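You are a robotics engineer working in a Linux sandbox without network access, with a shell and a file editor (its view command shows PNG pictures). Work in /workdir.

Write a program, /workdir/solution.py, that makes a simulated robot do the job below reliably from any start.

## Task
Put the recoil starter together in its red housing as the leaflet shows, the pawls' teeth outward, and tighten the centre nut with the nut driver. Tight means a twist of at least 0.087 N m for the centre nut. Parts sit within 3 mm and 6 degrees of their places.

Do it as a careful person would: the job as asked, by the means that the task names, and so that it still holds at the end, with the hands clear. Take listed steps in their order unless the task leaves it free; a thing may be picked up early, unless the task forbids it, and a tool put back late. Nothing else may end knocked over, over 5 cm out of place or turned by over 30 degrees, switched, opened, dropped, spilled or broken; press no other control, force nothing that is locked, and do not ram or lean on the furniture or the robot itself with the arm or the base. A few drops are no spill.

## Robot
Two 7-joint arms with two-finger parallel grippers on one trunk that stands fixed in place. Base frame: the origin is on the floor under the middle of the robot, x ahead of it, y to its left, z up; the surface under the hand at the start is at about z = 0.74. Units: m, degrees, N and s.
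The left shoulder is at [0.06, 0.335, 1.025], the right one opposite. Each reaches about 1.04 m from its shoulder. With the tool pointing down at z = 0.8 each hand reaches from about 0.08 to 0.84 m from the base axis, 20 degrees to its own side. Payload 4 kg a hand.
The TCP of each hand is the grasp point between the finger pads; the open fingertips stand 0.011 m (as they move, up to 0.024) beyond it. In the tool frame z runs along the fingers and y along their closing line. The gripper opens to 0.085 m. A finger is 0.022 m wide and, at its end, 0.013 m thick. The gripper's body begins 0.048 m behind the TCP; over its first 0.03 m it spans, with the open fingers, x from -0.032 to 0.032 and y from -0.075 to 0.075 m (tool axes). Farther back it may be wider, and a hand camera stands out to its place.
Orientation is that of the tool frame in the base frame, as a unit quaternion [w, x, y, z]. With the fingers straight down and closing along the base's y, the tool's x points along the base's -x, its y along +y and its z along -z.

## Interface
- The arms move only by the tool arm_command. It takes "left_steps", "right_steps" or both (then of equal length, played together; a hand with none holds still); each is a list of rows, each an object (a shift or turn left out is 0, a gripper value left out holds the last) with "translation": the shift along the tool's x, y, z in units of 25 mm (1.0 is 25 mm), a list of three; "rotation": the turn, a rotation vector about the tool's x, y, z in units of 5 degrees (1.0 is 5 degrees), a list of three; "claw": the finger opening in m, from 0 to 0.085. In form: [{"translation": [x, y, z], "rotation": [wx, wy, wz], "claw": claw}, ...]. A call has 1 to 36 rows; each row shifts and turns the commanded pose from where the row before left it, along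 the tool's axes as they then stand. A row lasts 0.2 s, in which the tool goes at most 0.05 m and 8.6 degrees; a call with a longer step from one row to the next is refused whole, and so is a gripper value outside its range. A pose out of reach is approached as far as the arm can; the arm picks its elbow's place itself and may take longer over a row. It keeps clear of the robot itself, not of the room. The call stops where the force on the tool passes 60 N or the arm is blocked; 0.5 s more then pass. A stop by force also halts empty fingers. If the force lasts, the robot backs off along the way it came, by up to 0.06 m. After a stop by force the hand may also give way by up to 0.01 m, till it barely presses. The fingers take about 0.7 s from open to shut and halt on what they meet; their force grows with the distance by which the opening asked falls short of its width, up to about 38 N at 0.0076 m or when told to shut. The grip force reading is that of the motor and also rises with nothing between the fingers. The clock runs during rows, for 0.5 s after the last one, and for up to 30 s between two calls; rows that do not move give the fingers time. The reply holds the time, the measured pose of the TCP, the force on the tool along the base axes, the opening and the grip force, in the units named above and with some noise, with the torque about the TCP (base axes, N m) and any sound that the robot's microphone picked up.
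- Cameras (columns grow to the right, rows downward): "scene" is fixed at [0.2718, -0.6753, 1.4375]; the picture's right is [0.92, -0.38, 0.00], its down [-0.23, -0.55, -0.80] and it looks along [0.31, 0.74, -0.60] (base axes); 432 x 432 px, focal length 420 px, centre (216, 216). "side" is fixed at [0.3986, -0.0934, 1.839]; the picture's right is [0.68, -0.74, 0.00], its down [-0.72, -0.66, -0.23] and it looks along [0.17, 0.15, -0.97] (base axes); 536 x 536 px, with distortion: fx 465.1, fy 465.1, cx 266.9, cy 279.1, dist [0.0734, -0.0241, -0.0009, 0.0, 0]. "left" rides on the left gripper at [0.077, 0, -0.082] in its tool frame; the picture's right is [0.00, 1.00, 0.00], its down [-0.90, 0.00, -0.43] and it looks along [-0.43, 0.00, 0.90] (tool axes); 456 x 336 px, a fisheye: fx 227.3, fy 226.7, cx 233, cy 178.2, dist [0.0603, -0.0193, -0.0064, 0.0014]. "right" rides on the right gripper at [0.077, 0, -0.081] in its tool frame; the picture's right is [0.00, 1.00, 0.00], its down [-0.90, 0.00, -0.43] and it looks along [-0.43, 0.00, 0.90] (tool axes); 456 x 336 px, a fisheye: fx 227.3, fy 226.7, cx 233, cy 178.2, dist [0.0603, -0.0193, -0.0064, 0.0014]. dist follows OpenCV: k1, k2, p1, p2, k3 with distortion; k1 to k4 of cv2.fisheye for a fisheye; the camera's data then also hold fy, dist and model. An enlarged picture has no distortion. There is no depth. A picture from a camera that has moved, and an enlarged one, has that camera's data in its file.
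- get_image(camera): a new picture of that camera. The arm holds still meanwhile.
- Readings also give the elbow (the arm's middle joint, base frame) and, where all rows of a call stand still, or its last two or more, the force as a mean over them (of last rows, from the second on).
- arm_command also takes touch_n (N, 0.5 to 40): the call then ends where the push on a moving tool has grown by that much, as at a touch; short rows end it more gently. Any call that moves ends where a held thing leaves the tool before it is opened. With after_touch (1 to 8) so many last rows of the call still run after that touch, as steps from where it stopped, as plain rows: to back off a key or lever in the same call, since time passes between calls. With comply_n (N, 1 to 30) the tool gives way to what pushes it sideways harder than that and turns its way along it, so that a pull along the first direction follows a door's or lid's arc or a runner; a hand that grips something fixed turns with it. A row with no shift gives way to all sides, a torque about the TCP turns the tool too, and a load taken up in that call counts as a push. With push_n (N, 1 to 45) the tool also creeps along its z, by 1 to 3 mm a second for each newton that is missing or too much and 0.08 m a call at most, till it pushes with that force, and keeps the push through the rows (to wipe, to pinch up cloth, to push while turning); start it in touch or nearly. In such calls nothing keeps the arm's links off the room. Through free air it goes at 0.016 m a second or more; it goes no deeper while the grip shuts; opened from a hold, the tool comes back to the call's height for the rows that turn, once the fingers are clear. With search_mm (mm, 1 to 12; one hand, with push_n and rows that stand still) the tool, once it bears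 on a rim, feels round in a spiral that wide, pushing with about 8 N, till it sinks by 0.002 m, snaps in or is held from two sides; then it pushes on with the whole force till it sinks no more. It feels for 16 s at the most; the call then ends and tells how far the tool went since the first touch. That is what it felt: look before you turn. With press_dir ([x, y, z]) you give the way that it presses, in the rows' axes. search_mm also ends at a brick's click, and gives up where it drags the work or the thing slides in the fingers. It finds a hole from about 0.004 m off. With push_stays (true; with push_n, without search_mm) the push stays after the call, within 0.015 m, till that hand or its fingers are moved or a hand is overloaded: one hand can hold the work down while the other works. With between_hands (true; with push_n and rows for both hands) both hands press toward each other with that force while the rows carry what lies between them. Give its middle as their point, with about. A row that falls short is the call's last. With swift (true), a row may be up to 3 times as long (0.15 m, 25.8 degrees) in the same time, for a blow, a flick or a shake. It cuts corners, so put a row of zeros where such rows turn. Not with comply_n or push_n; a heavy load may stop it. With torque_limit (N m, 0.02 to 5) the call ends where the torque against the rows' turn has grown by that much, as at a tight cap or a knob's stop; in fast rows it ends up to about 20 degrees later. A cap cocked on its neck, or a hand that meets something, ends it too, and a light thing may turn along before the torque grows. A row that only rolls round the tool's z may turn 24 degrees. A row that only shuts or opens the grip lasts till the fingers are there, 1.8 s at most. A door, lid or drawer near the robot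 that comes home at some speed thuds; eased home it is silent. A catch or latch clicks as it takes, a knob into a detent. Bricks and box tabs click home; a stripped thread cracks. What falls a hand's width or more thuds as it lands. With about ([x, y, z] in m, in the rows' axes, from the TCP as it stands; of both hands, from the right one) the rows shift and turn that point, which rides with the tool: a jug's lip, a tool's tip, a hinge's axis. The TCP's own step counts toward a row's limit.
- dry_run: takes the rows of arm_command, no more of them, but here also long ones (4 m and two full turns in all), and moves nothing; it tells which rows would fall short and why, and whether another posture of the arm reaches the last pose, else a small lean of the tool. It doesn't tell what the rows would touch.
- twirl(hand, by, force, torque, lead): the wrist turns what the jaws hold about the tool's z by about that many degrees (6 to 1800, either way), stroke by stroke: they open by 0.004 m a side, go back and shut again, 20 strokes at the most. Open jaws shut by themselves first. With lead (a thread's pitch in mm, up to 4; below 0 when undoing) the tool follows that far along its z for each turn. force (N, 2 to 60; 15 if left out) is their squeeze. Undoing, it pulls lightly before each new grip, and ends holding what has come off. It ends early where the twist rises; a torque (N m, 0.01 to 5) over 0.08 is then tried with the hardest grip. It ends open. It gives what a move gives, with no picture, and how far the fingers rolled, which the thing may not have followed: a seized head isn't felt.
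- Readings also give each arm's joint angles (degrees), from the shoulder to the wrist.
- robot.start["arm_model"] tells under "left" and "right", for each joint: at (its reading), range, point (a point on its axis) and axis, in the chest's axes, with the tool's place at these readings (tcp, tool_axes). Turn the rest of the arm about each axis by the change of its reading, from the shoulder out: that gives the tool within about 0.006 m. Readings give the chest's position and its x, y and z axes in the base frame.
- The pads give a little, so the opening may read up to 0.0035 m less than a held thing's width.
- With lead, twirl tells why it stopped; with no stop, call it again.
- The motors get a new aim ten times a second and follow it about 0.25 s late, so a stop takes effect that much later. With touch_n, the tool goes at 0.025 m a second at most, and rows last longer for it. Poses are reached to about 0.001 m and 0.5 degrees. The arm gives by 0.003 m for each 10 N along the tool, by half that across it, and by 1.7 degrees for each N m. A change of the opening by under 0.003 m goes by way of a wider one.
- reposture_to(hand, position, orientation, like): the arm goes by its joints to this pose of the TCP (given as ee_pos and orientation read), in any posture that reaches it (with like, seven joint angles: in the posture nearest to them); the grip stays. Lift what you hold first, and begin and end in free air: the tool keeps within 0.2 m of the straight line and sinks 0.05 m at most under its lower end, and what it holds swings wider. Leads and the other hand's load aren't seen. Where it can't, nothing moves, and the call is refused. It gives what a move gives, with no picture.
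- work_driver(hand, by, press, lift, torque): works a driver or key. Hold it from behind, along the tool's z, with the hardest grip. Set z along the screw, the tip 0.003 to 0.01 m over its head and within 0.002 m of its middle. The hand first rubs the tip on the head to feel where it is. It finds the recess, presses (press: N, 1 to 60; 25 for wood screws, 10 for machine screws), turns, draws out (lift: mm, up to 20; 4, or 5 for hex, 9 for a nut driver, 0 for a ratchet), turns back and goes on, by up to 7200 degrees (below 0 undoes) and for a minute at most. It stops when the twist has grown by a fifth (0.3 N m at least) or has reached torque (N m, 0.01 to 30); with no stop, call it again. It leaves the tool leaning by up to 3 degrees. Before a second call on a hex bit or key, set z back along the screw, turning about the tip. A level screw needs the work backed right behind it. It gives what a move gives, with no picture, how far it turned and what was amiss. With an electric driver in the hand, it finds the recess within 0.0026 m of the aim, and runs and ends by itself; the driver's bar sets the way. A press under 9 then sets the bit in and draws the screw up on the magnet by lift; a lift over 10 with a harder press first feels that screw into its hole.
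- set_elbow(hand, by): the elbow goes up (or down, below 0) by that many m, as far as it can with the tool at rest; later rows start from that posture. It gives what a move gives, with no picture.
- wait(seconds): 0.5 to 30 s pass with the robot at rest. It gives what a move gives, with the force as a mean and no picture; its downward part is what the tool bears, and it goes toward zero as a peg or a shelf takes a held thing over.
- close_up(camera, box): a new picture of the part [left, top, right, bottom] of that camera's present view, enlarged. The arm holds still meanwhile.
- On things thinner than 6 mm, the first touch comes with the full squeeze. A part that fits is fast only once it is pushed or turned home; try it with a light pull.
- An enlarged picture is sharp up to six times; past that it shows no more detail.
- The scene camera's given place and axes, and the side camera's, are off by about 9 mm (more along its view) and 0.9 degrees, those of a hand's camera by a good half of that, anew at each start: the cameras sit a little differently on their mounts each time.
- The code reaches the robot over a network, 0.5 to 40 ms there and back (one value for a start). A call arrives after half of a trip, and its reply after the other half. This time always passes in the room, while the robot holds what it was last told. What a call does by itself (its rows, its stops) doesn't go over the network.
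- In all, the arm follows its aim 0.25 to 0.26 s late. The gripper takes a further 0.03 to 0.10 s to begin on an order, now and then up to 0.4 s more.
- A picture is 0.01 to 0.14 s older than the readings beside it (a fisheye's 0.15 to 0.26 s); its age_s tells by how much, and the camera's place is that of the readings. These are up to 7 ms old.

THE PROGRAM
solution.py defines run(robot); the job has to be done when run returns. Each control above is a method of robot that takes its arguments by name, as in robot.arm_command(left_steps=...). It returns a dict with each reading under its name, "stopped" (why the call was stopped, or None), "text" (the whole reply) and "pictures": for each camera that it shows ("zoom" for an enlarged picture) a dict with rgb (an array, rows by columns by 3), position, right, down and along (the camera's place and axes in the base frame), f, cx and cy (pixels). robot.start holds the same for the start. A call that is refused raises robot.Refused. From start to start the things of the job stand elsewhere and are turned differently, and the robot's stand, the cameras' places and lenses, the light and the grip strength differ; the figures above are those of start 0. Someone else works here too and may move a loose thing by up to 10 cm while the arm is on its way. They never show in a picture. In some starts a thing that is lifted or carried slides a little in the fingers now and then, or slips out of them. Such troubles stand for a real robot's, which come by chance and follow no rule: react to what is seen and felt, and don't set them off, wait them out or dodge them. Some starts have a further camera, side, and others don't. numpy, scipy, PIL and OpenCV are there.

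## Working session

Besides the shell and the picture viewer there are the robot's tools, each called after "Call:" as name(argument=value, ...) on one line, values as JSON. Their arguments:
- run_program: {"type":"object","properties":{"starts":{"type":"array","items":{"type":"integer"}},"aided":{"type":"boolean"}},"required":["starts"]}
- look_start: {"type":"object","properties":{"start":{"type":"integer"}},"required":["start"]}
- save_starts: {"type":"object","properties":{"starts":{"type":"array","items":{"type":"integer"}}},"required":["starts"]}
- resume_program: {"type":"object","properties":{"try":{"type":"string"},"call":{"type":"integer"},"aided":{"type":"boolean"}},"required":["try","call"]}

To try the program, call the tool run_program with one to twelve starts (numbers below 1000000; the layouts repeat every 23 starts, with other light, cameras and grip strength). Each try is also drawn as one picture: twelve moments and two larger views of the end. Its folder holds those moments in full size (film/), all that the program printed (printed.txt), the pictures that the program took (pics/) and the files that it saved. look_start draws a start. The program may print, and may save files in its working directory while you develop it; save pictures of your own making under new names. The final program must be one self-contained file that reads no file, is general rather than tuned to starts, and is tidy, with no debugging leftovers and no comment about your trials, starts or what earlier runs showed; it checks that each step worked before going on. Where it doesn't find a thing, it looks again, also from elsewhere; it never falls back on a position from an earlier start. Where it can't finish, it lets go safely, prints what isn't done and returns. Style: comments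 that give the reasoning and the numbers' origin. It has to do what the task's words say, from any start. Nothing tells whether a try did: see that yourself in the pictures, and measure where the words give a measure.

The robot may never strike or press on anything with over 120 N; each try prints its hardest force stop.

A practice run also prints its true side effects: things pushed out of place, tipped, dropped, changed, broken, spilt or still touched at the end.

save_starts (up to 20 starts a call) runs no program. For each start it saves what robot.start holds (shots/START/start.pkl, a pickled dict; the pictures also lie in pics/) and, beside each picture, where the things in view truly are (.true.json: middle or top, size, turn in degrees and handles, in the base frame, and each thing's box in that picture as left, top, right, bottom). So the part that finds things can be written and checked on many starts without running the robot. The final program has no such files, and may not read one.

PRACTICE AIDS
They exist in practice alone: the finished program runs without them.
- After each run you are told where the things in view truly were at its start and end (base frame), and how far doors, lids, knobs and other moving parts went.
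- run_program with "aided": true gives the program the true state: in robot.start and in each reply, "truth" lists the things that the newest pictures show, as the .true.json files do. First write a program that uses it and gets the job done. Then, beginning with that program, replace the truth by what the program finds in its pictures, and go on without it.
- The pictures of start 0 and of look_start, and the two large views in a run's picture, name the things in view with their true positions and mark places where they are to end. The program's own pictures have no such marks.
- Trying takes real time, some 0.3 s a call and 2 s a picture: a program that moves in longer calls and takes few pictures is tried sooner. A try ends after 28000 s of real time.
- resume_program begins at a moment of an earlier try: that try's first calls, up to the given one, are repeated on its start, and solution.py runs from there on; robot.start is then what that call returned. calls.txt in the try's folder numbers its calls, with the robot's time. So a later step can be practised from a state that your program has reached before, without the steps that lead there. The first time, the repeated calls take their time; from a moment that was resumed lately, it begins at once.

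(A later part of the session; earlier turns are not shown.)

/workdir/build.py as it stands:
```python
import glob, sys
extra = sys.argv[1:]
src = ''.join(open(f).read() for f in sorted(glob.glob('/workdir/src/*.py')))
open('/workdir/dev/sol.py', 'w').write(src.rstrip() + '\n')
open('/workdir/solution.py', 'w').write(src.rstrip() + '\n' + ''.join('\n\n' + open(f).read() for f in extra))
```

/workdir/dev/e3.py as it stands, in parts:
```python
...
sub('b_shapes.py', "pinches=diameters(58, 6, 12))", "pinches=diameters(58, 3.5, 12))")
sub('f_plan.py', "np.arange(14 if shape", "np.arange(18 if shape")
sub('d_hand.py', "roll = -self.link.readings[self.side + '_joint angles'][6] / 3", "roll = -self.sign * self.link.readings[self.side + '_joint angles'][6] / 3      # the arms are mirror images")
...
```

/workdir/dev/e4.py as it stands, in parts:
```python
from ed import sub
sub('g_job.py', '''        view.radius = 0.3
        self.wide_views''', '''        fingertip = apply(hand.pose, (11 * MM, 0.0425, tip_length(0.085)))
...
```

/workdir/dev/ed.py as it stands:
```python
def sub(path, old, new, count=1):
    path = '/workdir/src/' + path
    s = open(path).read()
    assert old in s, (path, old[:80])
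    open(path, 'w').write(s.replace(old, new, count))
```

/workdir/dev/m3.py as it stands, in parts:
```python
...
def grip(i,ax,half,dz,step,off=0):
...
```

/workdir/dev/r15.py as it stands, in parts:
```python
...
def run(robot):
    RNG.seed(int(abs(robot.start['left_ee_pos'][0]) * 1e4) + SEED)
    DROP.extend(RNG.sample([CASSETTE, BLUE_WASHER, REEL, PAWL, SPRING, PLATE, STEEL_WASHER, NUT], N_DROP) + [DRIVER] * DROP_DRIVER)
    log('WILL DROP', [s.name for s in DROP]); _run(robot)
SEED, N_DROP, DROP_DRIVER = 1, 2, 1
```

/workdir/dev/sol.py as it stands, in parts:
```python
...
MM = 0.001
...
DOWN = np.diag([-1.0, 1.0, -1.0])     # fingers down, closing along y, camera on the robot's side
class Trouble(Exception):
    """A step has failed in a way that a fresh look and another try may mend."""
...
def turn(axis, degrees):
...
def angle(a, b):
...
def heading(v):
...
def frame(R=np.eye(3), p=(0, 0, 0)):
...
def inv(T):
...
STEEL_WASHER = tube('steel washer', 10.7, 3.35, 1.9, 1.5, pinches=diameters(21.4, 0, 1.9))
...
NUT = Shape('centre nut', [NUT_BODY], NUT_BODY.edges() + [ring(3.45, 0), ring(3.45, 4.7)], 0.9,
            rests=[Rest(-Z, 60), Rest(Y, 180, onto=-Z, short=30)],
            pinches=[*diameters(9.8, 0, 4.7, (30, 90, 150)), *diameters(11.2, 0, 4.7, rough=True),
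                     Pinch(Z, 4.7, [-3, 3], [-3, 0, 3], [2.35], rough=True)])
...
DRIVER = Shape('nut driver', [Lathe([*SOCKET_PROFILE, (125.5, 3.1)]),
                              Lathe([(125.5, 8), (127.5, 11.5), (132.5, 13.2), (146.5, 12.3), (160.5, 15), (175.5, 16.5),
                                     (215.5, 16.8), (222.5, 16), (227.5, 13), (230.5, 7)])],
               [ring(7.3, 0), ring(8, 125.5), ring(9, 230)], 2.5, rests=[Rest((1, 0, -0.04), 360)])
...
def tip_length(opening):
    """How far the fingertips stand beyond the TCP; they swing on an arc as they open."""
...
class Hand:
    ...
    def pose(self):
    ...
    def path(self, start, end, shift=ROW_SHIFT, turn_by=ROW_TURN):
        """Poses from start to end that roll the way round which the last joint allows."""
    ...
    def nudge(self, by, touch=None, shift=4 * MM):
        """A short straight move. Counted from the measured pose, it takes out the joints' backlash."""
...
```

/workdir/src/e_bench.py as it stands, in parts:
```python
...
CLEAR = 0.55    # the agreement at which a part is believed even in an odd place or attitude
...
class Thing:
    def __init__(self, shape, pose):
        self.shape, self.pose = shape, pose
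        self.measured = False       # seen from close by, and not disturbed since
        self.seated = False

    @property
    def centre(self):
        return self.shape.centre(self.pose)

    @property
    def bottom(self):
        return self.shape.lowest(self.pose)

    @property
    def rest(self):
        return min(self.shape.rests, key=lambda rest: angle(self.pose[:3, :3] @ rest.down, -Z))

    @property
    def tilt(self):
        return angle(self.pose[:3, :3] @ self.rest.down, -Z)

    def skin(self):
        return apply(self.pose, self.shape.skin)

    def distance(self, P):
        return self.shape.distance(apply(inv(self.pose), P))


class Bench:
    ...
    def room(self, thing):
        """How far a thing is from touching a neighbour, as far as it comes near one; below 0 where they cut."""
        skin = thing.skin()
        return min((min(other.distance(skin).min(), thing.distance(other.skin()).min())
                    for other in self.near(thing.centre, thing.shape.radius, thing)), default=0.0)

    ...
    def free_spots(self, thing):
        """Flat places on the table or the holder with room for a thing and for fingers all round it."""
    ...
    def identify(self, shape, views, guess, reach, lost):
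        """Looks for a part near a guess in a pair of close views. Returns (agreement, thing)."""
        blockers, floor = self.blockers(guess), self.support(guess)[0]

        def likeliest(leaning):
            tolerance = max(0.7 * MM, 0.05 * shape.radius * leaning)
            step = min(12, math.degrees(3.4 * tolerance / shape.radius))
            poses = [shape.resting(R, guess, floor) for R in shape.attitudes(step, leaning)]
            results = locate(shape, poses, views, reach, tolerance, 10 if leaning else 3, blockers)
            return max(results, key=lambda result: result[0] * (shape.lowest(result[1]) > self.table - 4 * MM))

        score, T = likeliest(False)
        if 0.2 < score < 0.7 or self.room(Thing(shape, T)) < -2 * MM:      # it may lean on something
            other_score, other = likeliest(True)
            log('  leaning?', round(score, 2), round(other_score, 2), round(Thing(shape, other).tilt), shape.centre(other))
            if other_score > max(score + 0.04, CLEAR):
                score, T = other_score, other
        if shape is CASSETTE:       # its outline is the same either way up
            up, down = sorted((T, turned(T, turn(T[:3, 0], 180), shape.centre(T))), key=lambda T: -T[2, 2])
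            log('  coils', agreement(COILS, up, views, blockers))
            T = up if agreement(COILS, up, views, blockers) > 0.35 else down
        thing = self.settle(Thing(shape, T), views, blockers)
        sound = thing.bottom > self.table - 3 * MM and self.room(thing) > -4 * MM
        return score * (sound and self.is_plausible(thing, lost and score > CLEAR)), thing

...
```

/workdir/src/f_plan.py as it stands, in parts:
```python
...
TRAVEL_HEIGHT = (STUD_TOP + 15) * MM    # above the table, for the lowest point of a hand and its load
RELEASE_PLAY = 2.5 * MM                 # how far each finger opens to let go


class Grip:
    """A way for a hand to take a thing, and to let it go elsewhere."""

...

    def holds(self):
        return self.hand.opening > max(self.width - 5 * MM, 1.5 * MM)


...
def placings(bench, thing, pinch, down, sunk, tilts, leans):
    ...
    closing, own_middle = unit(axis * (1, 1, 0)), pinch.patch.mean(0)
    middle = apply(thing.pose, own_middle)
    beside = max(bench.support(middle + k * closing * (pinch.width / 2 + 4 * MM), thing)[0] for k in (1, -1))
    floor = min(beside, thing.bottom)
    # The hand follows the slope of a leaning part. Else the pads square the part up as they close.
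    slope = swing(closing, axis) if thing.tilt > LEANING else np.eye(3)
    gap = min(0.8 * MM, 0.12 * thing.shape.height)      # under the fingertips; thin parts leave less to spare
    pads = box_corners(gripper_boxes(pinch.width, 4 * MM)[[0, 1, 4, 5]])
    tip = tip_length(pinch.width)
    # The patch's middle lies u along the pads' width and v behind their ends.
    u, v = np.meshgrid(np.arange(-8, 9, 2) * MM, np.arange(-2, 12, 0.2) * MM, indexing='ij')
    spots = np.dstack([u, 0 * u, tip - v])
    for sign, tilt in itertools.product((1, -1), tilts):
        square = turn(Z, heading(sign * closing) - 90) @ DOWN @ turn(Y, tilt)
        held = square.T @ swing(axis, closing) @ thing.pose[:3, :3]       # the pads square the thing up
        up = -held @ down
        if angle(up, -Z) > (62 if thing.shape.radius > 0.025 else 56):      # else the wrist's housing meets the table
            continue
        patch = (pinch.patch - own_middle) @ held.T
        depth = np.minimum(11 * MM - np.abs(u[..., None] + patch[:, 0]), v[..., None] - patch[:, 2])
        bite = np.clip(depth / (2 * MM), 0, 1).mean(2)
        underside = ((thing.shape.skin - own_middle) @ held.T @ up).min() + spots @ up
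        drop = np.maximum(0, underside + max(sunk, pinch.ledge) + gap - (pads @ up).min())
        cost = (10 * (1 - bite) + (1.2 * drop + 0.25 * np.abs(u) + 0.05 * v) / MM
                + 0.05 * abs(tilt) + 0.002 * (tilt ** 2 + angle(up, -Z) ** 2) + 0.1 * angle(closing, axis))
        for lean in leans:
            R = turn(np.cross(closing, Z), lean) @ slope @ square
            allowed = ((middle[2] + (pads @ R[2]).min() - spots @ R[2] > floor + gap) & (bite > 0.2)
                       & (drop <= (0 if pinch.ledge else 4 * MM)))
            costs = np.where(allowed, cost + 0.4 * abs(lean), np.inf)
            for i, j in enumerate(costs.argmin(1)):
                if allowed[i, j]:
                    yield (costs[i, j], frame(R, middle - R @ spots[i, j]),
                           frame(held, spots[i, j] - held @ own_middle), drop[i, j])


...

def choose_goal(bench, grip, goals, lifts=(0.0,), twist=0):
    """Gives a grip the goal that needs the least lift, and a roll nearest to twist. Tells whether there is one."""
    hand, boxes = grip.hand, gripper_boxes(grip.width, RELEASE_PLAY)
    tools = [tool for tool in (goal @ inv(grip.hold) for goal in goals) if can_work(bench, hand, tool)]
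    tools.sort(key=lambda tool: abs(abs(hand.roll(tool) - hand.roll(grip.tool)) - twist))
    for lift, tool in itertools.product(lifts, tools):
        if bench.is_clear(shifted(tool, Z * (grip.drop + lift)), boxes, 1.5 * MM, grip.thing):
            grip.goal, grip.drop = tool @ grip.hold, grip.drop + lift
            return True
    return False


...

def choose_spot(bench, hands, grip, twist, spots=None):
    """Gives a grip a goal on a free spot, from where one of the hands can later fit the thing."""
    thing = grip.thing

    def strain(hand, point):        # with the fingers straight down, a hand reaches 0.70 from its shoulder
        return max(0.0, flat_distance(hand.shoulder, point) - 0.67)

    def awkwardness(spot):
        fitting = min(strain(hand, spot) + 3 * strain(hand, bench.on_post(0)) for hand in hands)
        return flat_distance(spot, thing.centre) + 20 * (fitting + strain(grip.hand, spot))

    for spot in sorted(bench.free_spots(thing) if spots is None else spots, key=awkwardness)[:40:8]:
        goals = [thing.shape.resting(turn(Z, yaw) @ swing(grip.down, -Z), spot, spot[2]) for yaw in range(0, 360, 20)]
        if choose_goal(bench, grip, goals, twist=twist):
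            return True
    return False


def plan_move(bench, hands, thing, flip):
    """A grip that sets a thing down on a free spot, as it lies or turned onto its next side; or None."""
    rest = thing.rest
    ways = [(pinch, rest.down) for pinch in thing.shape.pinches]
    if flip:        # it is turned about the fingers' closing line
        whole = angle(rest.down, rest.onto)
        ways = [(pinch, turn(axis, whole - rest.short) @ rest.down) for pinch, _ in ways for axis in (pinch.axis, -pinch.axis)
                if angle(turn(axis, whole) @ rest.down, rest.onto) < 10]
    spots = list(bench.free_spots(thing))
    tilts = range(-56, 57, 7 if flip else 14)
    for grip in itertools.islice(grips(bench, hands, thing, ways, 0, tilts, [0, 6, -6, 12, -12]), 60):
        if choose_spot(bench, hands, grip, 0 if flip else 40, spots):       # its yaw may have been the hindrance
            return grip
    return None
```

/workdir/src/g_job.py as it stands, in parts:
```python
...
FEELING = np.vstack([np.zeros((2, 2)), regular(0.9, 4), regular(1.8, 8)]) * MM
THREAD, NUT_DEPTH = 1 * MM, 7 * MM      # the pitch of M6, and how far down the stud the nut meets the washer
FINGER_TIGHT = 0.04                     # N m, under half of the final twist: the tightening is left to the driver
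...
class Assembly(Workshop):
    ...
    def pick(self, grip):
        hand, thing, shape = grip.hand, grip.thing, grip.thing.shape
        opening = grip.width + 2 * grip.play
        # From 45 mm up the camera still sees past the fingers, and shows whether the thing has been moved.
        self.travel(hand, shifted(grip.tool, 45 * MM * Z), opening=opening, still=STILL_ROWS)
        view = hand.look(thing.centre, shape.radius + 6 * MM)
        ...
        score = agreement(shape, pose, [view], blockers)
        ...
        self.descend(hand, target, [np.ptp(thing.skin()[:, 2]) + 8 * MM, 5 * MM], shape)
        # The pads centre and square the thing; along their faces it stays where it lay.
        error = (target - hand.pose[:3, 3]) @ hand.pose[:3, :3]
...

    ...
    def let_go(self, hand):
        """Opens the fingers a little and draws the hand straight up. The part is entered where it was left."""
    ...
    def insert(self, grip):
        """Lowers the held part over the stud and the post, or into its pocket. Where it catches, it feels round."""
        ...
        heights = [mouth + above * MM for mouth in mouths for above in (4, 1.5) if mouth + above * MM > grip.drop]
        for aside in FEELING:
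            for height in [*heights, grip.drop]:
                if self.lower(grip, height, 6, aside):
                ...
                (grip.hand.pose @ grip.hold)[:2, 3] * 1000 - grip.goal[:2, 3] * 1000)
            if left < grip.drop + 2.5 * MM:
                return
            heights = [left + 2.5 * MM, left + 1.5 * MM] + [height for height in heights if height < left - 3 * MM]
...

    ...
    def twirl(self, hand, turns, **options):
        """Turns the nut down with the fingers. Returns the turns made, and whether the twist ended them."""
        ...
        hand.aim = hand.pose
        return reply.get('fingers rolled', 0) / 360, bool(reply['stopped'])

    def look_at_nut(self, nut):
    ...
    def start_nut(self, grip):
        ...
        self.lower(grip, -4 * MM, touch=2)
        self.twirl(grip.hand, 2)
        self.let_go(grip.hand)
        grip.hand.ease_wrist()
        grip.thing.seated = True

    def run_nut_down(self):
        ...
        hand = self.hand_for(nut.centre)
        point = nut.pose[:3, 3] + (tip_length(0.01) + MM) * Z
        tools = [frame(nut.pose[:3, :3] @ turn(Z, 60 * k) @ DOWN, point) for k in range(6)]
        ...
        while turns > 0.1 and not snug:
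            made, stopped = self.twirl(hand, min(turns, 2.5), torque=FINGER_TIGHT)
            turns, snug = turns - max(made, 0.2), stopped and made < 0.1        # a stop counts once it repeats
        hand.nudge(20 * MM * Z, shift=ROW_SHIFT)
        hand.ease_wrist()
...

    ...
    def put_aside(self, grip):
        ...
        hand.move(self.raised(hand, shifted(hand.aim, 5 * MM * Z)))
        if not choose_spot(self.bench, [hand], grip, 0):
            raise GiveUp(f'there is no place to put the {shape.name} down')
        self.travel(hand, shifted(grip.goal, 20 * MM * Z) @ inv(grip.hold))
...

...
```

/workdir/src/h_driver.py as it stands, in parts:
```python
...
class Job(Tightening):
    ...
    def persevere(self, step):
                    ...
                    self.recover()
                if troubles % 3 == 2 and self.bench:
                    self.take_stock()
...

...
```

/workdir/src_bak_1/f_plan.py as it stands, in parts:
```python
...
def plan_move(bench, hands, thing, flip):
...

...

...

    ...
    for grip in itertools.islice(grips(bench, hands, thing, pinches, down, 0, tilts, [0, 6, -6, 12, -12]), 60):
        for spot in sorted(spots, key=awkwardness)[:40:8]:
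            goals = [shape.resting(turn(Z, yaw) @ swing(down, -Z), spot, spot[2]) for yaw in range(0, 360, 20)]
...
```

View /workdir/v/tip.png

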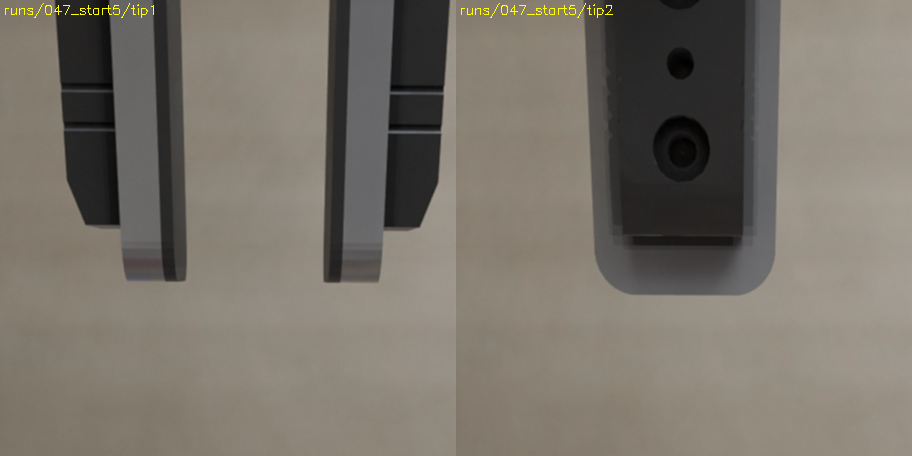

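```bash
cd /workdir; grep -v "^      " runs/043_start10/log.txt | awk -F'[][ ]' '($2>=94 && $2<=125) || $2>=580' | grep -v "stop arm\|twirl" | cut -c1-230
```

```text
[94 240]   leaning? 0.42 0.49 12 [0.5144, -0.1026, 0.7446]
[94 240] inspect centre nut 0.42 [0.5139, -0.1033, 0.7449] 1 0 [([0.514, -0.104, 0.745], -6.0, 90)] 
[98 248]   leaning? 0.5 0.55 26 [0.5048, -0.0983, 0.7717]
[98 248] inspect centre nut 0.55 [0.5048, -0.0983, 0.7717] 1 26 [([0.514, -0.104, 0.745], -6.0, 90)] 
[98 248] stock 
[98 248] CHECKPOINT 13 cpu 116
[98 248] relocate pawl False right [0.5942, -0.0651, 0.74]
[100 256] hover pawl 0.8 [-0.71 -0.1  -0.  ]
[104 260] grip pawl [-0.04 -0.1   0.53] -2.2
[106 264] inhand pawl 0.27 [-0.17  0.27  1.72] [  0.16 -14.55   0.61] [0.5961, -0.06, 0.7605] [([0.595, -0.057, 0.762], 93.0, 0), ([0.686, -0.173, 0.747], -14.0, 0)]
[106 264] !! Trying again, as the pawl has shifted in the fingers.
[117 285] hover spring cassette 0.89 [-0.87  0.08  0.  ]
[121 290] grip spring cassette [ 1.22 -0.47 -0.7 ] -1.1
[123 293] inhand spring cassette 0.76 [-0.7   0.51  1.51] [0.29 1.24 0.  ] [0.5549, 0.1007, 0.8477] [([0.555, 0.101, 0.849], -9.0, 0)]
[588 1313]   leaning? 0.63 0.68 31 [0.5231, -0.0824, 0.7429]
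[588 1313] inspect centre nut 0.68 [0.5231, -0.0824, 0.7429] 0 31 [([0.523, -0.082, 0.742], 51.0, 0)] 
[588 1313] relocate centre nut False right [0.5251, -0.0802, 0.74]
[590 1331] hover centre nut 0.59 [-0.2   0.35  0.  ]
[594 1335] grip centre nut [-0.29 -0.83  1.91] -11.2
[595 1336] !! Trying again, as the fingers did not close on the centre nut as planned.
[601 1342]   leaning? 0.65 0.67 9 [0.5234, -0.082, 0.7426]
[601 1342] inspect centre nut 0.65 [0.5235, -0.0821, 0.7424] 0 0 [([0.523, -0.082, 0.742], 50.0, 0)] 
[603 1359] hover centre nut 0.74 [-0.48  0.03 -0.  ]
[607 1363] grip centre nut [ 0.3  -0.78  0.74] 0.2
[609 1366] inhand centre nut 0.6 [ 0.07  0.18 -0.32] [-0.01 -0.16  0.43] [0.5549, 0.0997, 0.8458] [([0.555, 0.099, 0.845], 60.0, 0)]
[613 1370] insert centre nut [0. 0.] 0.4 0.0 [-0.1  0.4  0. ] [0.19 0.3 ]
[622 1430] nut 0.66 [-0.12  0.17 -3.87] 32.3384 [([0.555, 0.1, 0.835], 60.0, 0)]
[635 1513] nut 0.68 [ 0.02  0.27 -6.93] 50.8133 [([0.555, 0.1, 0.832], -99.0, 0)]
[635 1513] CHECKPOINT 4 cpu 740
[639 1518] reel 0.81 0.3 [([0.555, 0.1, 0.788], 90.0, 0)]
[650 1537] reel 0.82 3.4 [([0.554, 0.1, 0.788], 93.0, 0)]
[650 1537] CHECKPOINT 3 cpu 745
[655 1549] inspect driver 0.64 [0.7237, 0.1322, 0.7541] 109.6138 [([0.724, 0.131, 0.755], -71.0, 0)]
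[657 1558] hover nut driver 0.76 [ 0.08  0.45 -0.  ]
[661 1564] grip nut driver [1.22 0.59 0.22] -0.3
[666 1570] DROP nut driver 0.346 [([0.724, 0.153, 0.749], -113.0, 176)]
[666 1570] !! Trying again, as the test dropped it.
[672 1578] inspect driver 0.07 [0.6061, 0.1615, 0.7541] 96.2143 [([0.724, 0.153, 0.749], -113.0, 176)]
[703 1604] confirm holder [3.92 1.8  3.31 1.59]
[708 1641] inspect driver 0.69 [0.7237, 0.1544, 0.7541] 67.7667 [([0.724, 0.153, 0.749], -113.0, 176)]
[708 1641] stock 
[708 1641] !! Trying again, as the nut driver was not where it was thought to be.
[741 1668] confirm holder [4.01 2.02 3.41 1.6 ]
[741 1668] confirm nut driver [2.37]
[741 1668] stock 
[746 1706] inspect driver 0.7 [0.7238, 0.1544, 0.7541] 67.7433 [([0.724, 0.153, 0.749], -113.0, 176)]
[748 1714] hover nut driver 0.78 [ 0.96 -0.85 -0.  ]
[752 1720] grip nut driver [-0.77  0.21  0.36] -0.4
[758 1733] whole 0.71 [-0.62 -0.02  0.  ]
[760 1733] sight 0.72 [0.54, 0.63] [0.66, 0.65] tip [ 2.07 -0.69 -0.73] nut [ 0.53 -0.17 -6.32] 52 neck [-0.95  0.8  15.24] 0.0276 
[770 1748]   hook 65:[ 1.3 -0.1 -0.5] 63:[-0.4  0.9 -0.6] 55:[-1.2 -0.6 -0.3] 47:[-1.6 -0.6 -0.2] 39:[-2.1  0.5 -4.7] 36:[-1.8 -0.5 -6.2]
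[772 1752] stroke 35 -11 -11 None [-0.4 -1.4 -2. ] [-0.25, 0.12, -0.04]
[775 1754] try True False [(-148.0, 0.83), (-82.0, 0.827), (-150.0, 0.815), (94.0, 0.773)]
[778 1758] whole 0.73 [-0.27  0.58  0.  ]
[780 1758] sight 0.74 [0.55, 0.64] [0.64, 0.62] tip [-1.04 -0.48  0.08] nut [ 0.61 -0.26 -6.51] 1 neck [-1.16  0.94 15.54] 0.0274 
[789 1772]   hook 65:[ 0.9  0.1 -0.7] 63:[ 0.2  0.5 -1. ] 55:[-0.5 -0.1 -1.8] 47:[-2.  -0.2 -4.5] 44:[-1.9  0.  -6. ]
[791 1775] stroke 43 -11 -11 None [-0.6 -1.2  0.2] [-0.21, 0.15, -0.03]
[794 1778] try True False [(151.0, 0.83), (-98.0, 0.827), (-151.0, 0.815), (94.0, 0.773)]
[797 1782] whole 0.73 [-0.3   0.26 -0.  ]
[799 1782] sight 0.74 [0.54, 0.65] [0.64, 0.59] tip [-0.62 -0.77 -0.09] nut [ 0.47 -0.18 -6.68] 0 neck [-1.08  0.86 15.6 ] 0.0274 
[807 1793]   hook 65:[ 1.1 -0.3 -0.8] 63:[ 0.   0.3 -1.1] 55:[-1.7 -0.8 -2.5] 52:[-1.4  0.4 -6.1]
[809 1797] stroke 51 -12 -11 None [-0.9 -1.6 -2.7] [-0.18, 0.13, 0.0]
[812 1800] try True False [(90.0, 0.829), (-110.0, 0.827), (-151.0, 0.815), (93.0, 0.773)]
[815 1804] whole 0.74 [-0.13  0.55  0.  ]
[817 1804] sight 0.74 [0.57, 0.66] [0.65, 0.57] tip [-0.79 -0.17  0.04] nut [ 0.46  0.07 -7.11] 60 neck [-1.33  0.99 16.09] 0.0274 
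[826 1817]   hook 65:[ 0.7 -0.5 -0.8] 63:[ 0.7  0.4 -0.9] 55:[-0.7  0.2 -1.9] 47:[-1.1 -0.3 -5.1] 44:[-0.7 -0.  -5.8]
[828 1821] stroke 43 -11 -11 None [-0.1 -1.1 -0.9] [-0.17, 0.04, -0.02]
[831 1823] try True False [(29.0, 0.829), (-110.0, 0.827), (-152.0, 0.815), (93.0, 0.773)]
[834 1827] whole 0.75 [-0.17  0.11  0.  ]
[836 1827] sight 0.75 [0.56, 0.67] [0.66, 0.59] tip [-0.25 -0.37  0.46] nut [ 0.53 -0.3  -7.06] 59 neck [-1.75  1.02 15.91] 0.0274 
[845 1841]   hook 65:[ 0.5 -0.1 -0.8] 63:[ 0.1  0.3 -1. ] 55:[-1.4  0.3 -2.1] 47:[-1.6  0.1 -4.8] 44:[-1.   0.2 -5.5]
[847 1844] stroke 43 -11 -11 None [ 0.4 -1.8 -0.6] [-0.2, 0.05, 0.02]
[850 1846] try True False [(-32.0, 0.829), (-111.0, 0.827), (-152.0, 0.815), (93.0, 0.773)]
[853 1850] whole 0.74 [-0.33 -0.25  0.  ]
[855 1850] sight 0.75 [0.54, 0.65] [0.64, 0.57] tip [ 0.93 -0.78 -0.12] nut [ 0.67 -0.03 -7.45] 58 neck [-1.76  1.02 16.23] 0.0266 
[864 1864]   hook 65:[ 1.1 -0.2 -0.6] 63:[-0.1  0.5 -1. ] 55:[-1.4 -0.1 -2.2] 47:[-1.6 -0.3 -4.6] 44:[-0.9 -0.3 -5.4]
[866 1867] stroke 43 -11 -11 None [-0.6 -1.4 -0.6] [-0.24, 0.11, -0.01]
[869 1869] try True False [(-93.0, 0.829), (-111.0, 0.827), (-153.0, 0.815), (93.0, 0.773)]
[872 1873] whole 0.73 [-0.41  0.24  0.  ]
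[874 1873] sight 0.75 [0.53, 0.64] [0.64, 0.55] tip [-0.61 -0.82  0.35] nut [ 0.53 -0.08 -7.53] 58 neck [-2.05  1.19 16.05] 0.0266 
[882 1885]   hook 65:[ 1.  -0.7 -0.8] 63:[-0.1  0.7 -0.8] 55:[-1.   0.1 -2.6] 52:[-1.  -0.4 -5. ]
[884 1889] stroke 52 -12 -11 None [-2.2 -2.3 -0.7] [-0.16, 0.14, 0.04]
[887 1891] try True False [(-154.0, 0.829), (-112.0, 0.827), (-154.0, 0.815), (93.0, 0.773)]
[890 1895] whole 0.75 [-0.02 -0.02  0.  ]
[892 1895] sight 0.76 [0.55, 0.65] [0.58, 0.54] tip [-0.01 -0.08  0.17] nut [ 0.6  -0.13 -7.8 ] 57 neck [-2.17  1.12 15.91] 0.0265 
[901 1908]   hook 65:[ 2.3 -0.2 -0.6] 63:[-0.4  1.2 -0.7] 55:[-1.1 -0.3 -2.2] 47:[-1.6 -0.6 -4.3] 44:[-1.5  0.3 -5. ]
[903 1912] stroke 43 -11 -11 None [ 0.2  0.5 -4.4] [-0.05, 0.0, 0.05]
[906 1914] try True False [(145.0, 0.829), (-115.0, 0.827), (-156.0, 0.815), (92.0, 0.773)]
[909 1918] whole 0.74 [-0.68  0.03 -0.  ]
[911 1918] sight 0.75 [0.52, 0.62] [0.55, 0.54] tip [-0.06 -1.58 -0.12] nut [ 0.53 -0.07 -7.91] 57 neck [-2.06  1.18 15.97] 0.0265 
[920 1931]   hook 65:[ 1.3 -0.3 -0.7] 63:[ 0.2 -0.5 -0.8] 55:[-1.5  1.3 -1.9] 47:[-1.4 -1.1 -4.2] 44:[-1.2 -0.  -4.4]
[922 1934] stroke 44 -11 -11 None [ 0.3 -2.3 -7. ] [-0.25, -0.01, 0.02]
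[925 1937] try True False [(84.0, 0.828), (-119.0, 0.826), (-160.0, 0.814), (90.0, 0.773)]
[928 1941] whole 0.74 [-0.71 -0.11 -0.  ]
[930 1941] sight 0.75 [0.51, 0.65] [0.56, 0.51] tip [ 0.23 -1.52 -0.07] nut [ 0.57 -0.03 -8.07] 56 neck [-1.96  1.37 15.96] 0.0265 
[939 1954]   hook 65:[ 0.6 -0.1 -0.3] 63:[-0.   0.  -0.4] 55:[-0.8  0.1 -1.8] 47:[-1.3 -0.6 -4.1] 44:[-1.1 -0.  -4.4]
[941 1957] stroke 43 -12 -11 None [ 0.5 -1.5 -5.8] [-0.32, 0.14, 0.03]
[944 1959] try True False [(25.0, 0.828), (-124.0, 0.826), (-164.0, 0.814), (88.0, 0.773)]
[954 1984] inspect driver 0.59 [0.7298, 0.1354, 0.7541] 108.9586 [([0.73, 0.134, 0.749], -72.0, 176)]
[958 1994]   leaning? 0.75 [0.7306, 0.1352, 0.7515] [-0.32  0.95  0.03] 
[960 2005] hover nut driver 0.82 [-0.73  0.33 -0.  ]
[964 2010] grip nut driver [-0.83 -0.95 -0.14] -0.6
[970 2025] whole 0.72 [-0.05 -0.45 -0.  ]
[972 2025] sight 0.73 [0.58, 0.67] [0.57, 0.55] tip [ 0.54  0.65 -0.99] nut [ 0.5   0.02 -8.3 ] 56 neck [ 0.31  0.75 15.28] 0.0274 
[982 2040]   hook 65:[ 0.5 -0.1 -0.7] 63:[ 0.2  0.3 -0.6] 55:[-0.  -0.  -0.7] 47:[-1.   0.2 -1.7] 39:[-1.7 -0.8 -4. ] 36:[-1.4 -0.3 -4.6]
[984 2043] stroke 35 -11 -11 None [ 0.5 -0.6 -7.3] [-0.11, 0.02, 0.19]
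[987 2046] try True False [(-26.0, 0.828), (-130.0, 0.826), (-170.0, 0.814), (86.0, 0.773)]
[990 2051] whole 0.73 [ 0.08  0.11 -0.  ]
[992 2051] sight 0.74 [0.58, 0.67] [0.58, 0.51] tip [-0.07  0.18  0.25] nut [ 0.51  0.05 -8.4 ] 4 neck [-0.    0.69 15.34] 0.0272 
[1000 2062]   hook 65:[ 1.9 -0.7 -0.2] 63:[ 0.1 -0.  -0.7] 55:[-0.6  0.1 -2.7] 52:[-0.6  0.1 -4.6]
[1002 2065] stroke 51 16 -11 stopped in row 6 (left hand): the torque grew by t [-0.2  0.2 -1.1] [0.07, 0.13, 0.06]
[1004 2067] stroke 20 6 -11 stopped in row 4 (left hand): the torque grew by t [ 0.   0.6 -1.6] [0.05, 0.04, -0.02]
[1007 2070] try True True [(-71.0, 0.828), (-133.0, 0.826), (-173.0, 0.814), (85.0, 0.772)]
[1013 2087] CHECKPOINT 2 cpu 856
[1017 2094] inspect driver 0.6 [0.726, 0.1363, 0.7541] 110.3585 [([0.726, 0.135, 0.749], -71.0, 176)]
[1021 2105]   leaning? 0.76 [0.7266, 0.1365, 0.7513] [-0.34  0.94  0.03] 
[1021 2105] driver off 0.0043 0.9366
[1021 2105] CHECKPOINT 1 cpu 869
[1025 2120] reel 0.8 -5.3 [([0.555, 0.1, 0.788], 85.0, 0)]
[1036 2138] reel 0.77 -2.8 [([0.555, 0.1, 0.788], 88.0, 0)]
[1036 2138] CHECKPOINT 0 cpu 874
[1036 2138] !! The starter is assembled and its nut is tight.
```

```bash
cd /workdir; grep -v "^      " runs/043_start10/log.txt | awk -F'[][ ]' '($2>=545 && $2<=588) || ($2>=613 && $2<=635)' | grep -v "stop arm" | cut -c1-250; grep -h -A1 "twirl " runs/041_start8/log.txt | cut -c1-250
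```

```text
[549 1248] seat guide plate 0.86 [ 0.87  0.09 -0.39] 1.2 -3.4 [([0.556, 0.1, 0.821], -153.0, 0)]
[549 1248] CHECKPOINT 6 cpu 694
[551 1252] hover steel washer 0.91 [-0.15  0.52 -0.  ]
[555 1256] grip steel washer [-0.72  0.76 -0.81] 0.2
[557 1260] inhand steel washer 0.81 [0.38 0.26 1.25] [-0.02  0.74 -0.  ] [0.5561, 0.1, 0.844] [([0.556, 0.1, 0.845], -69.0, 0)]
[561 1263] insert steel washer [0. 0.] 1.6 1.9 [-0.4  0.3 -0.1] [ 0.49 -0.18]
[567 1269] seat steel washer 0.95 [ 0.35 -0.16 -0.85] 2.0 -0.1 [([0.555, 0.099, 0.828], -68.0, 0)]
[567 1269] CHECKPOINT 5 cpu 695
[571 1273]   leaning? 0.5 0.51 11 [0.5147, -0.103, 0.744]
[571 1273] inspect centre nut 0.5 [0.5141, -0.1032, 0.7452] 1 5 [([0.514, -0.104, 0.745], -6.0, 90)] 
[571 1273] relocate centre nut True right [0.5243, -0.0811, 0.7425]
[573 1288] hover centre nut 0.79 [ 0.75 -0.25  0.  ]
[577 1292] grip centre nut [ 0.51 -0.09 -0.41] 0.3
[579 1297] inhand centre nut 0.59 [0.17 0.27 0.36] [ 0.13 -3.18 -0.14] [0.5267, -0.0784, 0.7624] [([0.527, -0.078, 0.762], 50.0, 35)]
[588 1313]   leaning? 0.63 0.68 31 [0.5231, -0.0824, 0.7429]
[588 1313] inspect centre nut 0.68 [0.5231, -0.0824, 0.7429] 0 31 [([0.523, -0.082, 0.742], 51.0, 0)] 
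[588 1313] relocate centre nut False right [0.5251, -0.0802, 0.74]
[613 1370] insert centre nut [0. 0.] 0.4 0.0 [-0.1  0.4  0. ] [0.19 0.3 ]
[615 1418] twirl 2 {'fingers rolled': 720.0, 'strokes': 5} [-0.05  0.4  23.25]
[622 1430] nut 0.66 [-0.12  0.17 -3.87] 32.3384 [([0.555, 0.1, 0.835], 60.0, 0)]
[627 1498] twirl 2.5 {'fingers rolled': 880.0, 'strokes': 6} [-0.15  0.1  21.55]
[628 1500]   stop twirl the grip shut on nothing
[628 1500] twirl 2.28 {'stopped': 'the grip shut on nothing', 'fingers rolled': 0.0, 'strokes': 0} [ 0.15  0.9  24.35]
[635 1513] nut 0.68 [ 0.02  0.27 -6.93] 50.8133 [([0.555, 0.1, 0.832], -99.0, 0)]
[635 1513] CHECKPOINT 4 cpu 740
[324 644] twirl 2 {'fingers rolled': 720.0, 'strokes': 5} [ 0.43 -0.16 21.31]
[332 656] nut 0.7 [ 0.11 -0.03 -3.92] 28.9021 [([0.555, 0.1, 0.835], 61.0, 0)]
[337 723] twirl 2.5 {'fingers rolled': 900.0, 'strokes': 6} [ 0.43 -0.26 19.91]
[338 775]   stop twirl the twist at the wrist rose to the torque asked for
[338 775] twirl 2.18 {'stopped': 'the twist at the wrist rose to the torque asked for', 'fingers rolled': 464.0, 'strokes': 5} [-0.17 -0.26 18.11]
[339 785]   stop twirl the twist at the wrist rose to the torque asked for
[339 785] twirl 0.89 {'stopped': 'the twist at the wrist rose to the torque asked for', 'fingers rolled': 2.0, 'strokes': 2} [-0.17 -0.16 18.11]
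[345 794] nut 0.7 [ 0.43  0.06 -8.15] -17.0474 [([0.555, 0.1, 0.831], 131.0, 0)]
```

```bash
cd /workdir/dev; cat > /tmp/e.py <<'E'
import sys; sys.path.insert(0,'/workdir/dev')
from ed import sub
# --- planning: the pads' blunt ends, and the corner pinch for the flat washer
sub('f_plan.py', """RELEASE_PLAY = 2.5 * MM                 # how far each finger opens to let go
""", """RELEASE_PLAY = 2.5 * MM                 # how far each finger opens to let go
# The last 1.7 mm of the pads ride up over an edge instead of gripping it. The steel washer is hardly thicker than
# that, so where it lies flat only the pads' corners get hold of it, with the hand tilted far over.
BLUNT_END, SKIM_TILT = 1.7 * MM, 56
""")
sub('f_plan.py', """    def holds(self):""", """    @property
    def skims(self):
        return self.thing.shape is STEEL_WASHER and angle(self.tool[:3, 2], -Z) > SKIM_TILT - 1

    def holds(self):""")
sub('f_plan.py', """    tip = tip_length(pinch.width)
    # The patch's""", """    tip = tip_length(pinch.width)
    if thing.shape is STEEL_WASHER and middle[2] - beside < 2.5 * MM:
        for sign, way in itertools.product((1, -1), (1, -1)):
            R = turn(Z, heading(sign * closing) - 90) @ DOWN @ turn(Y, way * SKIM_TILT)
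            tool = frame(R, np.array([*middle[:2], beside + gap]) - R @ (-way * 11 * MM, 0, tip))
            yield 0.0, tool, inv(tool) @ thing.pose, 0.0
        return
    # The patch's""")
sub('f_plan.py', "v[..., None] - patch[:, 2])", "v[..., None] - patch[:, 2] - BLUNT_END)")
sub('f_plan.py', "(bite > 0.2)", "(bite > 0.12)")
sub('f_plan.py', "def choose_spot(bench, hands, grip, twist, spots=None):", "def choose_spot(bench, hands, grip, spots, twist, lifts=(0.0,)):")
sub('f_plan.py', "sorted(bench.free_spots(thing) if spots is None else spots, key=awkwardness)", "sorted(spots, key=awkwardness)")
sub('f_plan.py', "choose_goal(bench, grip, goals, twist=twist)", "choose_goal(bench, grip, goals, lifts, twist)")
sub('f_plan.py', "def choose_goal(bench, grip, goals, lifts=(0.0,), twist=0):", "def choose_goal(bench, grip, goals, lifts, twist=0):")
sub('f_plan.py', "choose_spot(bench, hands, grip, 0 if flip else 40, spots)", "choose_spot(bench, hands, grip, spots, 0 if flip else 40)")
sub('g_job.py', """        if not choose_spot(self.bench, [hand], grip, 0):
""", """        grip.drop = 0
        if not choose_spot(self.bench, [hand], grip, self.bench.free_spots(grip.thing), 0, np.arange(0, 20, 2) * MM):
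""")
sub('g_job.py', """        # The pads centre and square""", """        if grip.skims:
            hand.nudge(-3 * MM * Z, touch=2, shift=MM)
        # The pads centre and square""")
sub('g_job.py', """        for aside in FEELING:
""", """        threaded = min(mouth for mouth in mouths if mouth >= 0) - 3 * MM       # from here on it can slide home alone
        for i, aside in enumerate(FEELING):
""")
sub('g_job.py', "            if left < grip.drop + 2.5 * MM:\n", "            if left < grip.drop + 2.5 * MM or i >= 2 and left < threaded:\n")
# --- the nut
sub('g_job.py', """        return reply.get('fingers rolled', 0) / 360, bool(reply['stopped'])
""", """        if reply['stopped'] and 'twist' not in reply['stopped']:
            raise Trouble(f'the fingers lost the nut: {reply["stopped"]}')
        return reply.get('fingers rolled', 0) / 360, bool(reply['stopped'])
""")
sub('g_job.py', """        self.twirl(grip.hand, 2)
        self.let_go(grip.hand)
""", """        self.twirl(grip.hand, 2)
        self.let_go(grip.hand)
""")
sub('g_job.py', "(tip_length(0.01) + MM) * Z", "(tip_length(0.01) + 0.3 * MM) * Z")
sub('g_job.py', """            made, stopped = self.twirl(hand, min(turns, 2.5), torque=FINGER_TIGHT)
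            turns, snug = turns - max(made, 0.2), stopped and made < 0.1        # a stop counts once it repeats
""", """            made, stopped = self.twirl(hand, min(turns, 2), torque=FINGER_TIGHT)
            turns, snug = turns - max(made, 0.2), stopped and made < 0.1        # a stop counts once it repeats
            point = point - made * THREAD * Z
            if hand.pose[2, 3] > point[2] + 0.8 * MM:       # the fingers tend to creep up the nut
                hand.nudge(point - hand.pose[:3, 3], touch=2)
""")
# --- identification
sub('e_bench.py', "thing.shape.radius, thing)), default=0.0)", "thing.shape.radius, thing)), default=1.0)")
sub('e_bench.py', """            if other_score > max(score + 0.04, CLEAR):
""", """            propped = self.room(Thing(shape, other)) < 3 * MM
            if other_score > max(score + (0.04 if propped else 0.15), CLEAR):
""")
sub('e_bench.py', """        sound = thing.bottom > self.table - 3 * MM and self.room(thing) > -4 * MM
""", """        # It neither sinks into the table or a neighbour, nor floats.
        sound = -4 * MM < min(thing.bottom - self.table, self.room(thing)) < 6 * MM
""")
E
python3 /tmp/e.py; cd ..; python3 build.py dev/harness.py; cd dev;  export OMP_NUM_THREADS=1; timeout 550 python3 pl.py 0 1 2 3 4 5 6 8 9 10 11 > /tmp/pl.txt;  grep -E "START|move|NONE" /tmp/pl.txt | cut -c1-90; grep -A14 "START 0" /tmp/pl.txt
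```

```text
START 0
   pawl NONE 0
   move pawl False l w18 r151>104 t0>0 tip4.2 u-11 drop0.0 p4 [0.55 0.21] 1
   centre nut NONE 0
   move centre nut False r w10 r56>20 t14>14 tip3.3 u8 drop0.0 p4 [ 0.7  -0.13] 1
START 1
   move pawl False l w18 r140>99 t0>0 tip4.2 u-11 drop0.0 p4 [0.51 0.26] 1
   pawl NONE 0
   move pawl False l w18 r137>172 t14>14 tip3.6 u-12 drop0.0 p4 [ 0.5  -0.11] 1
START 2
   move pawl False l w24 r79>34 t0>0 tip0.9 u3 drop0.0 p4 [0.7  0.18] 2
START 3
   move friction spring False l w20 r110>80 t0>0 tip0.8 u6 drop0.0 p4 [ 0.46 -0.16] 4
START 4
   move pawl False l w19 r141>179 t0>0 tip4.2 u12 drop0.0 p4 [0.57 0.3 ] 1
   move pawl True NONE None 0
   move pawl False l w15 r132>93 t28>28 tip6.0 u-2 drop0.0 p4 [ 0.56 -0.1 ] 0
   move pawl True r w15 r122>118 t35>51 tip7.2 u-3 drop0.0 p4 [ 0.56 -0.1 ] 0
   move pawl True r w15 r74>80 t35>25 tip7.6 u-4 drop0.1 p4 [ 0.56 -0.1 ] 0
   move pawl True l w24 r68>74 t56>28 tip10.3 u-2 drop0.0 p4 [ 0.57 -0.1 ] 0
START 5
   move pawl False l w10 r31>79 t0>0 tip0.8 u-14 drop0.0 p4 [0.6  0.26] 1
   centre nut NONE 0
   move centre nut False l w11 r56>25 t0>0 tip0.8 u-8 drop0.0 p4 [ 0.45 -0.21] 1
START 6
   move friction spring True l w20 r121>105 t21>44 tip5.6 u-0 drop2.2 p4 [ 0.43 -0.22] 0
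START 8
   move pawl True NONE None 0
   move pawl False l w15 r131>172 t0>0 tip1.0 u-0 drop0.0 p4 [ 0.55 -0.11] 0
   move pawl True l w24 r106>109 t56>28 tip10.3 u2 drop0.0 p4 [ 0.54 -0.11] 0
START 9
   move pawl True l w15 r187>254 t14>46 tip14.8 u-9 drop0.1 p4 [ 0.44 -0.2 ] 1
   move pawl True r w24 r45>91 t42>42 tip8.2 u-1 drop2.1 p4 [ 0.45 -0.21] 0
START 10
   move pawl False l w19 r64>95 t0>0 tip4.2 u-12 drop0.0 p4 [0.63 0.26] 1
   move centre nut True NONE None 1
   move centre nut False l w11 r126>86 t6>12 tip2.5 u8 drop3.2 p2 [ 0.53 -0.08] 5
   move centre nut True l w11 r267>276 t7>53 tip1.9 u-6 drop1.4 p4 [ 0.53 -0.08] 1
START 11
   move pawl True l w24 r45>46 t14>51 tip4.5 u-1 drop0.0 p4 [ 0.47 -0.15] 0
   move pawl True r w24 r32>77 t35>49 tip7.6 u-1 drop3.8 p4 [ 0.48 -0.15] 0
   move pawl True l w24 r10>73 t35>30 tip7.2 u4 drop0.0 p4 [ 0.52 -0.14] 0
   move pawl True l w24 r110>114 t56>28 tip10.3 u2 drop0.0 p4 [ 0.51 -0.15] 0
START 0
   spring cassette l w58 r41>43 t8>8 tip2.4 u0 drop13.0 p4 2
   blue washer r w34 r53>58 t0>0 tip-1.6 u0 drop2.2 p4 1
   rope reel l w48 r130>120 t0>0 tip17.0 u-0 drop0.0 p4 0
   pawl NONE 0
   move pawl False l w18 r151>104 t0>0 tip4.2 u-11 drop0.0 p4 [0.55 0.21] 1
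   pawl l w24 r34>122 t0>0 tip6.3 u5 drop0.0 p4 0
   pawl l w24 r69>118 t0>0 tip6.3 u-5 drop0.0 p4 0
   friction spring r w20 r65>98 t0>0 tip0.8 u0 drop0.0 p4 1
   guide plate r w27 r58>58 t0>0 tip3.2 u0 drop0.0 p4 1
   steel washer l w21 r99>102 t56>56 tip9.3 u-10 drop0.0 p4 0
   centre nut NONE 0
   move centre nut False r w10 r56>20 t14>14 tip3.3 u8 drop0.0 p4 [ 0.7  -0.13] 1
   centre nut r w10 r78>78 t0>0 tip0.7 u0 drop0.0 p4 0
START 1
```

```bash
cd /workdir/dev; cat > /tmp/e.py <<'E'
import sys; sys.path.insert(0,'/workdir/dev')
from ed import sub
sub('f_plan.py', """# The last 1.7 mm of the pads ride up over an edge instead of gripping it. The steel washer is hardly thicker than
# that, so where it lies flat only the pads' corners get hold of it, with the hand tilted far over.
BLUNT_END, SKIM_TILT = 1.7 * MM, 56
""", """# The pads' ends ride up over an edge unless they pass it by some 3 mm. The steel washer is thinner than that,
# so where it lies flat only the pads' corners get hold of it, with the hand tilted far over.
FULL_BITE, SKIM_TILT = 3.7 * MM, 56
""")
sub('f_plan.py', """        depth = np.minimum(11 * MM - np.abs(u[..., None] + patch[:, 0]), v[..., None] - patch[:, 2] - BLUNT_END)
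        bite = np.clip(depth / (2 * MM), 0, 1).mean(2)
""", """        inside, behind = 11 * MM - np.abs(u[..., None] + patch[:, 0]), v[..., None] - patch[:, 2]
        bite = np.clip(np.minimum(inside / (2 * MM), behind / FULL_BITE), 0, 1).mean(2)
""")
sub('f_plan.py', "yield 0.0, tool, inv(tool)", "yield 20.0, tool, inv(tool)")
E
python3 /tmp/e.py; cd ..; python3 build.py dev/harness.py; cd dev;  export OMP_NUM_THREADS=1; timeout 550 python3 pl.py 0 4 6 9 10 > /tmp/pl.txt;  grep -E "START|move|NONE|steel" /tmp/pl.txt | cut -c1-90; grep -A14 "START 0" /tmp/pl.txt
```

```text
START 0
   pawl NONE 0
   move pawl False l w18 r151>104 t0>0 tip4.2 u-11 drop0.0 p4 [0.55 0.21] 2
   steel washer r w21 r28>28 t0>0 tip-2.8 u0 drop3.1 p4 1
   centre nut NONE 0
   move centre nut False r w10 r56>20 t14>14 tip3.3 u8 drop0.0 p4 [ 0.7  -0.13] 1
START 4
   move pawl False l w19 r141>179 t0>0 tip4.2 u12 drop0.0 p4 [0.57 0.3 ] 1
   move pawl True NONE None 0
   move pawl False l w15 r132>93 t28>28 tip6.0 u-2 drop0.0 p4 [ 0.56 -0.1 ] 0
   move pawl True r w15 r122>118 t35>51 tip7.2 u-3 drop0.0 p4 [ 0.56 -0.1 ] 0
   move pawl True r w15 r74>80 t35>25 tip7.6 u-4 drop0.1 p4 [ 0.56 -0.1 ] 0
   move pawl True l w24 r70>77 t49>35 tip9.1 u-0 drop0.0 p4 [ 0.57 -0.1 ] 0
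   steel washer r w21 r20>25 t0>0 tip-2.8 u-0 drop3.1 p4 1
START 6
   move friction spring True l w20 r121>105 t21>44 tip6.1 u-0 drop1.8 p4 [ 0.43 -0.22] 1
   steel washer r w21 r168>167 t0>0 tip-2.8 u0 drop3.1 p4 1
START 9
   move pawl True l w15 r187>254 t14>46 tip14.8 u-9 drop0.1 p4 [ 0.44 -0.2 ] 1
   move pawl True r w24 r43>86 t49>35 tip9.1 u-0 drop0.0 p4 [ 0.45 -0.21] 0
   steel washer l w21 r56>58 t0>0 tip-2.8 u-0 drop3.1 p4 1
START 10
   move pawl False l w19 r64>95 t0>0 tip4.2 u-12 drop0.0 p4 [0.63 0.26] 1
   steel washer r w21 r34>31 t0>0 tip-2.8 u0 drop3.1 p4 1
   move centre nut True NONE None 3
   move centre nut False l w11 r126>86 t6>12 tip2.5 u8 drop3.2 p2 [ 0.53 -0.08] 8
   move centre nut True l w11 r267>275 t7>53 tip2.1 u-8 drop0.0 p4 [ 0.53 -0.08] 1
START 0
   spring cassette l w58 r41>43 t8>8 tip2.4 u0 drop13.0 p4 3
   blue washer r w34 r53>58 t0>0 tip-0.8 u0 drop1.4 p4 1
   rope reel l w48 r130>120 t0>0 tip17.0 u-0 drop0.0 p4 0
   pawl NONE 0
   move pawl False l w18 r151>104 t0>0 tip4.2 u-11 drop0.0 p4 [0.55 0.21] 2
   pawl l w24 r34>122 t0>0 tip6.3 u5 drop0.0 p4 0
   pawl l w24 r69>118 t0>0 tip6.3 u-5 drop0.0 p4 0
   friction spring r w20 r65>98 t0>0 tip0.8 u0 drop0.0 p4 1
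   guide plate r w27 r58>58 t0>0 tip3.2 u0 drop0.0 p4 1
   steel washer r w21 r28>28 t0>0 tip-2.8 u0 drop3.1 p4 1
   centre nut NONE 0
   move centre nut False r w10 r56>20 t14>14 tip3.3 u8 drop0.0 p4 [ 0.7  -0.13] 1
   centre nut r w10 r78>78 t0>0 tip0.7 u0 drop0.0 p4 0
START 4
```

```bash
cd /workdir; sed -i 's/(bite > 0.12)/(bite > 0.1)/' src/f_plan.py; sed -i 's/if troubles % 3 == 2 and self.bench:/if troubles and troubles % 3 == 0 and self.bench:/' src/h_driver.py
python3 - <<'E'
s=open('/workdir/dev/r15.py').read()
s=s.replace("PLATE, STEEL_WASHER, NUT], N_DROP) + [DRIVER] * DROP_DRIVER)","PLATE, STEEL_WASHER, NUT], N_DROP) + ALWAYS)").replace("SEED, N_DROP, DROP_DRIVER = 1, 2, 1","SEED, N_DROP, ALWAYS = 2, 1, [STEEL_WASHER, DRIVER]")
open('/workdir/dev/r15.py','w').write(s)
E
python3 build.py dev/harness.py dev/r15.py; cd dev; OMP_NUM_THREADS=1 python3 pl.py 10 | grep nut | cut -c1-100
```

```text
   move centre nut True l w11 r125>93 t9>47 tip3.8 u8 drop0.0 p2 [ 0.53 -0.08] 2
   centre nut l w10 r41>45 t0>0 tip0.8 u-0 drop0.0 p4 0
```

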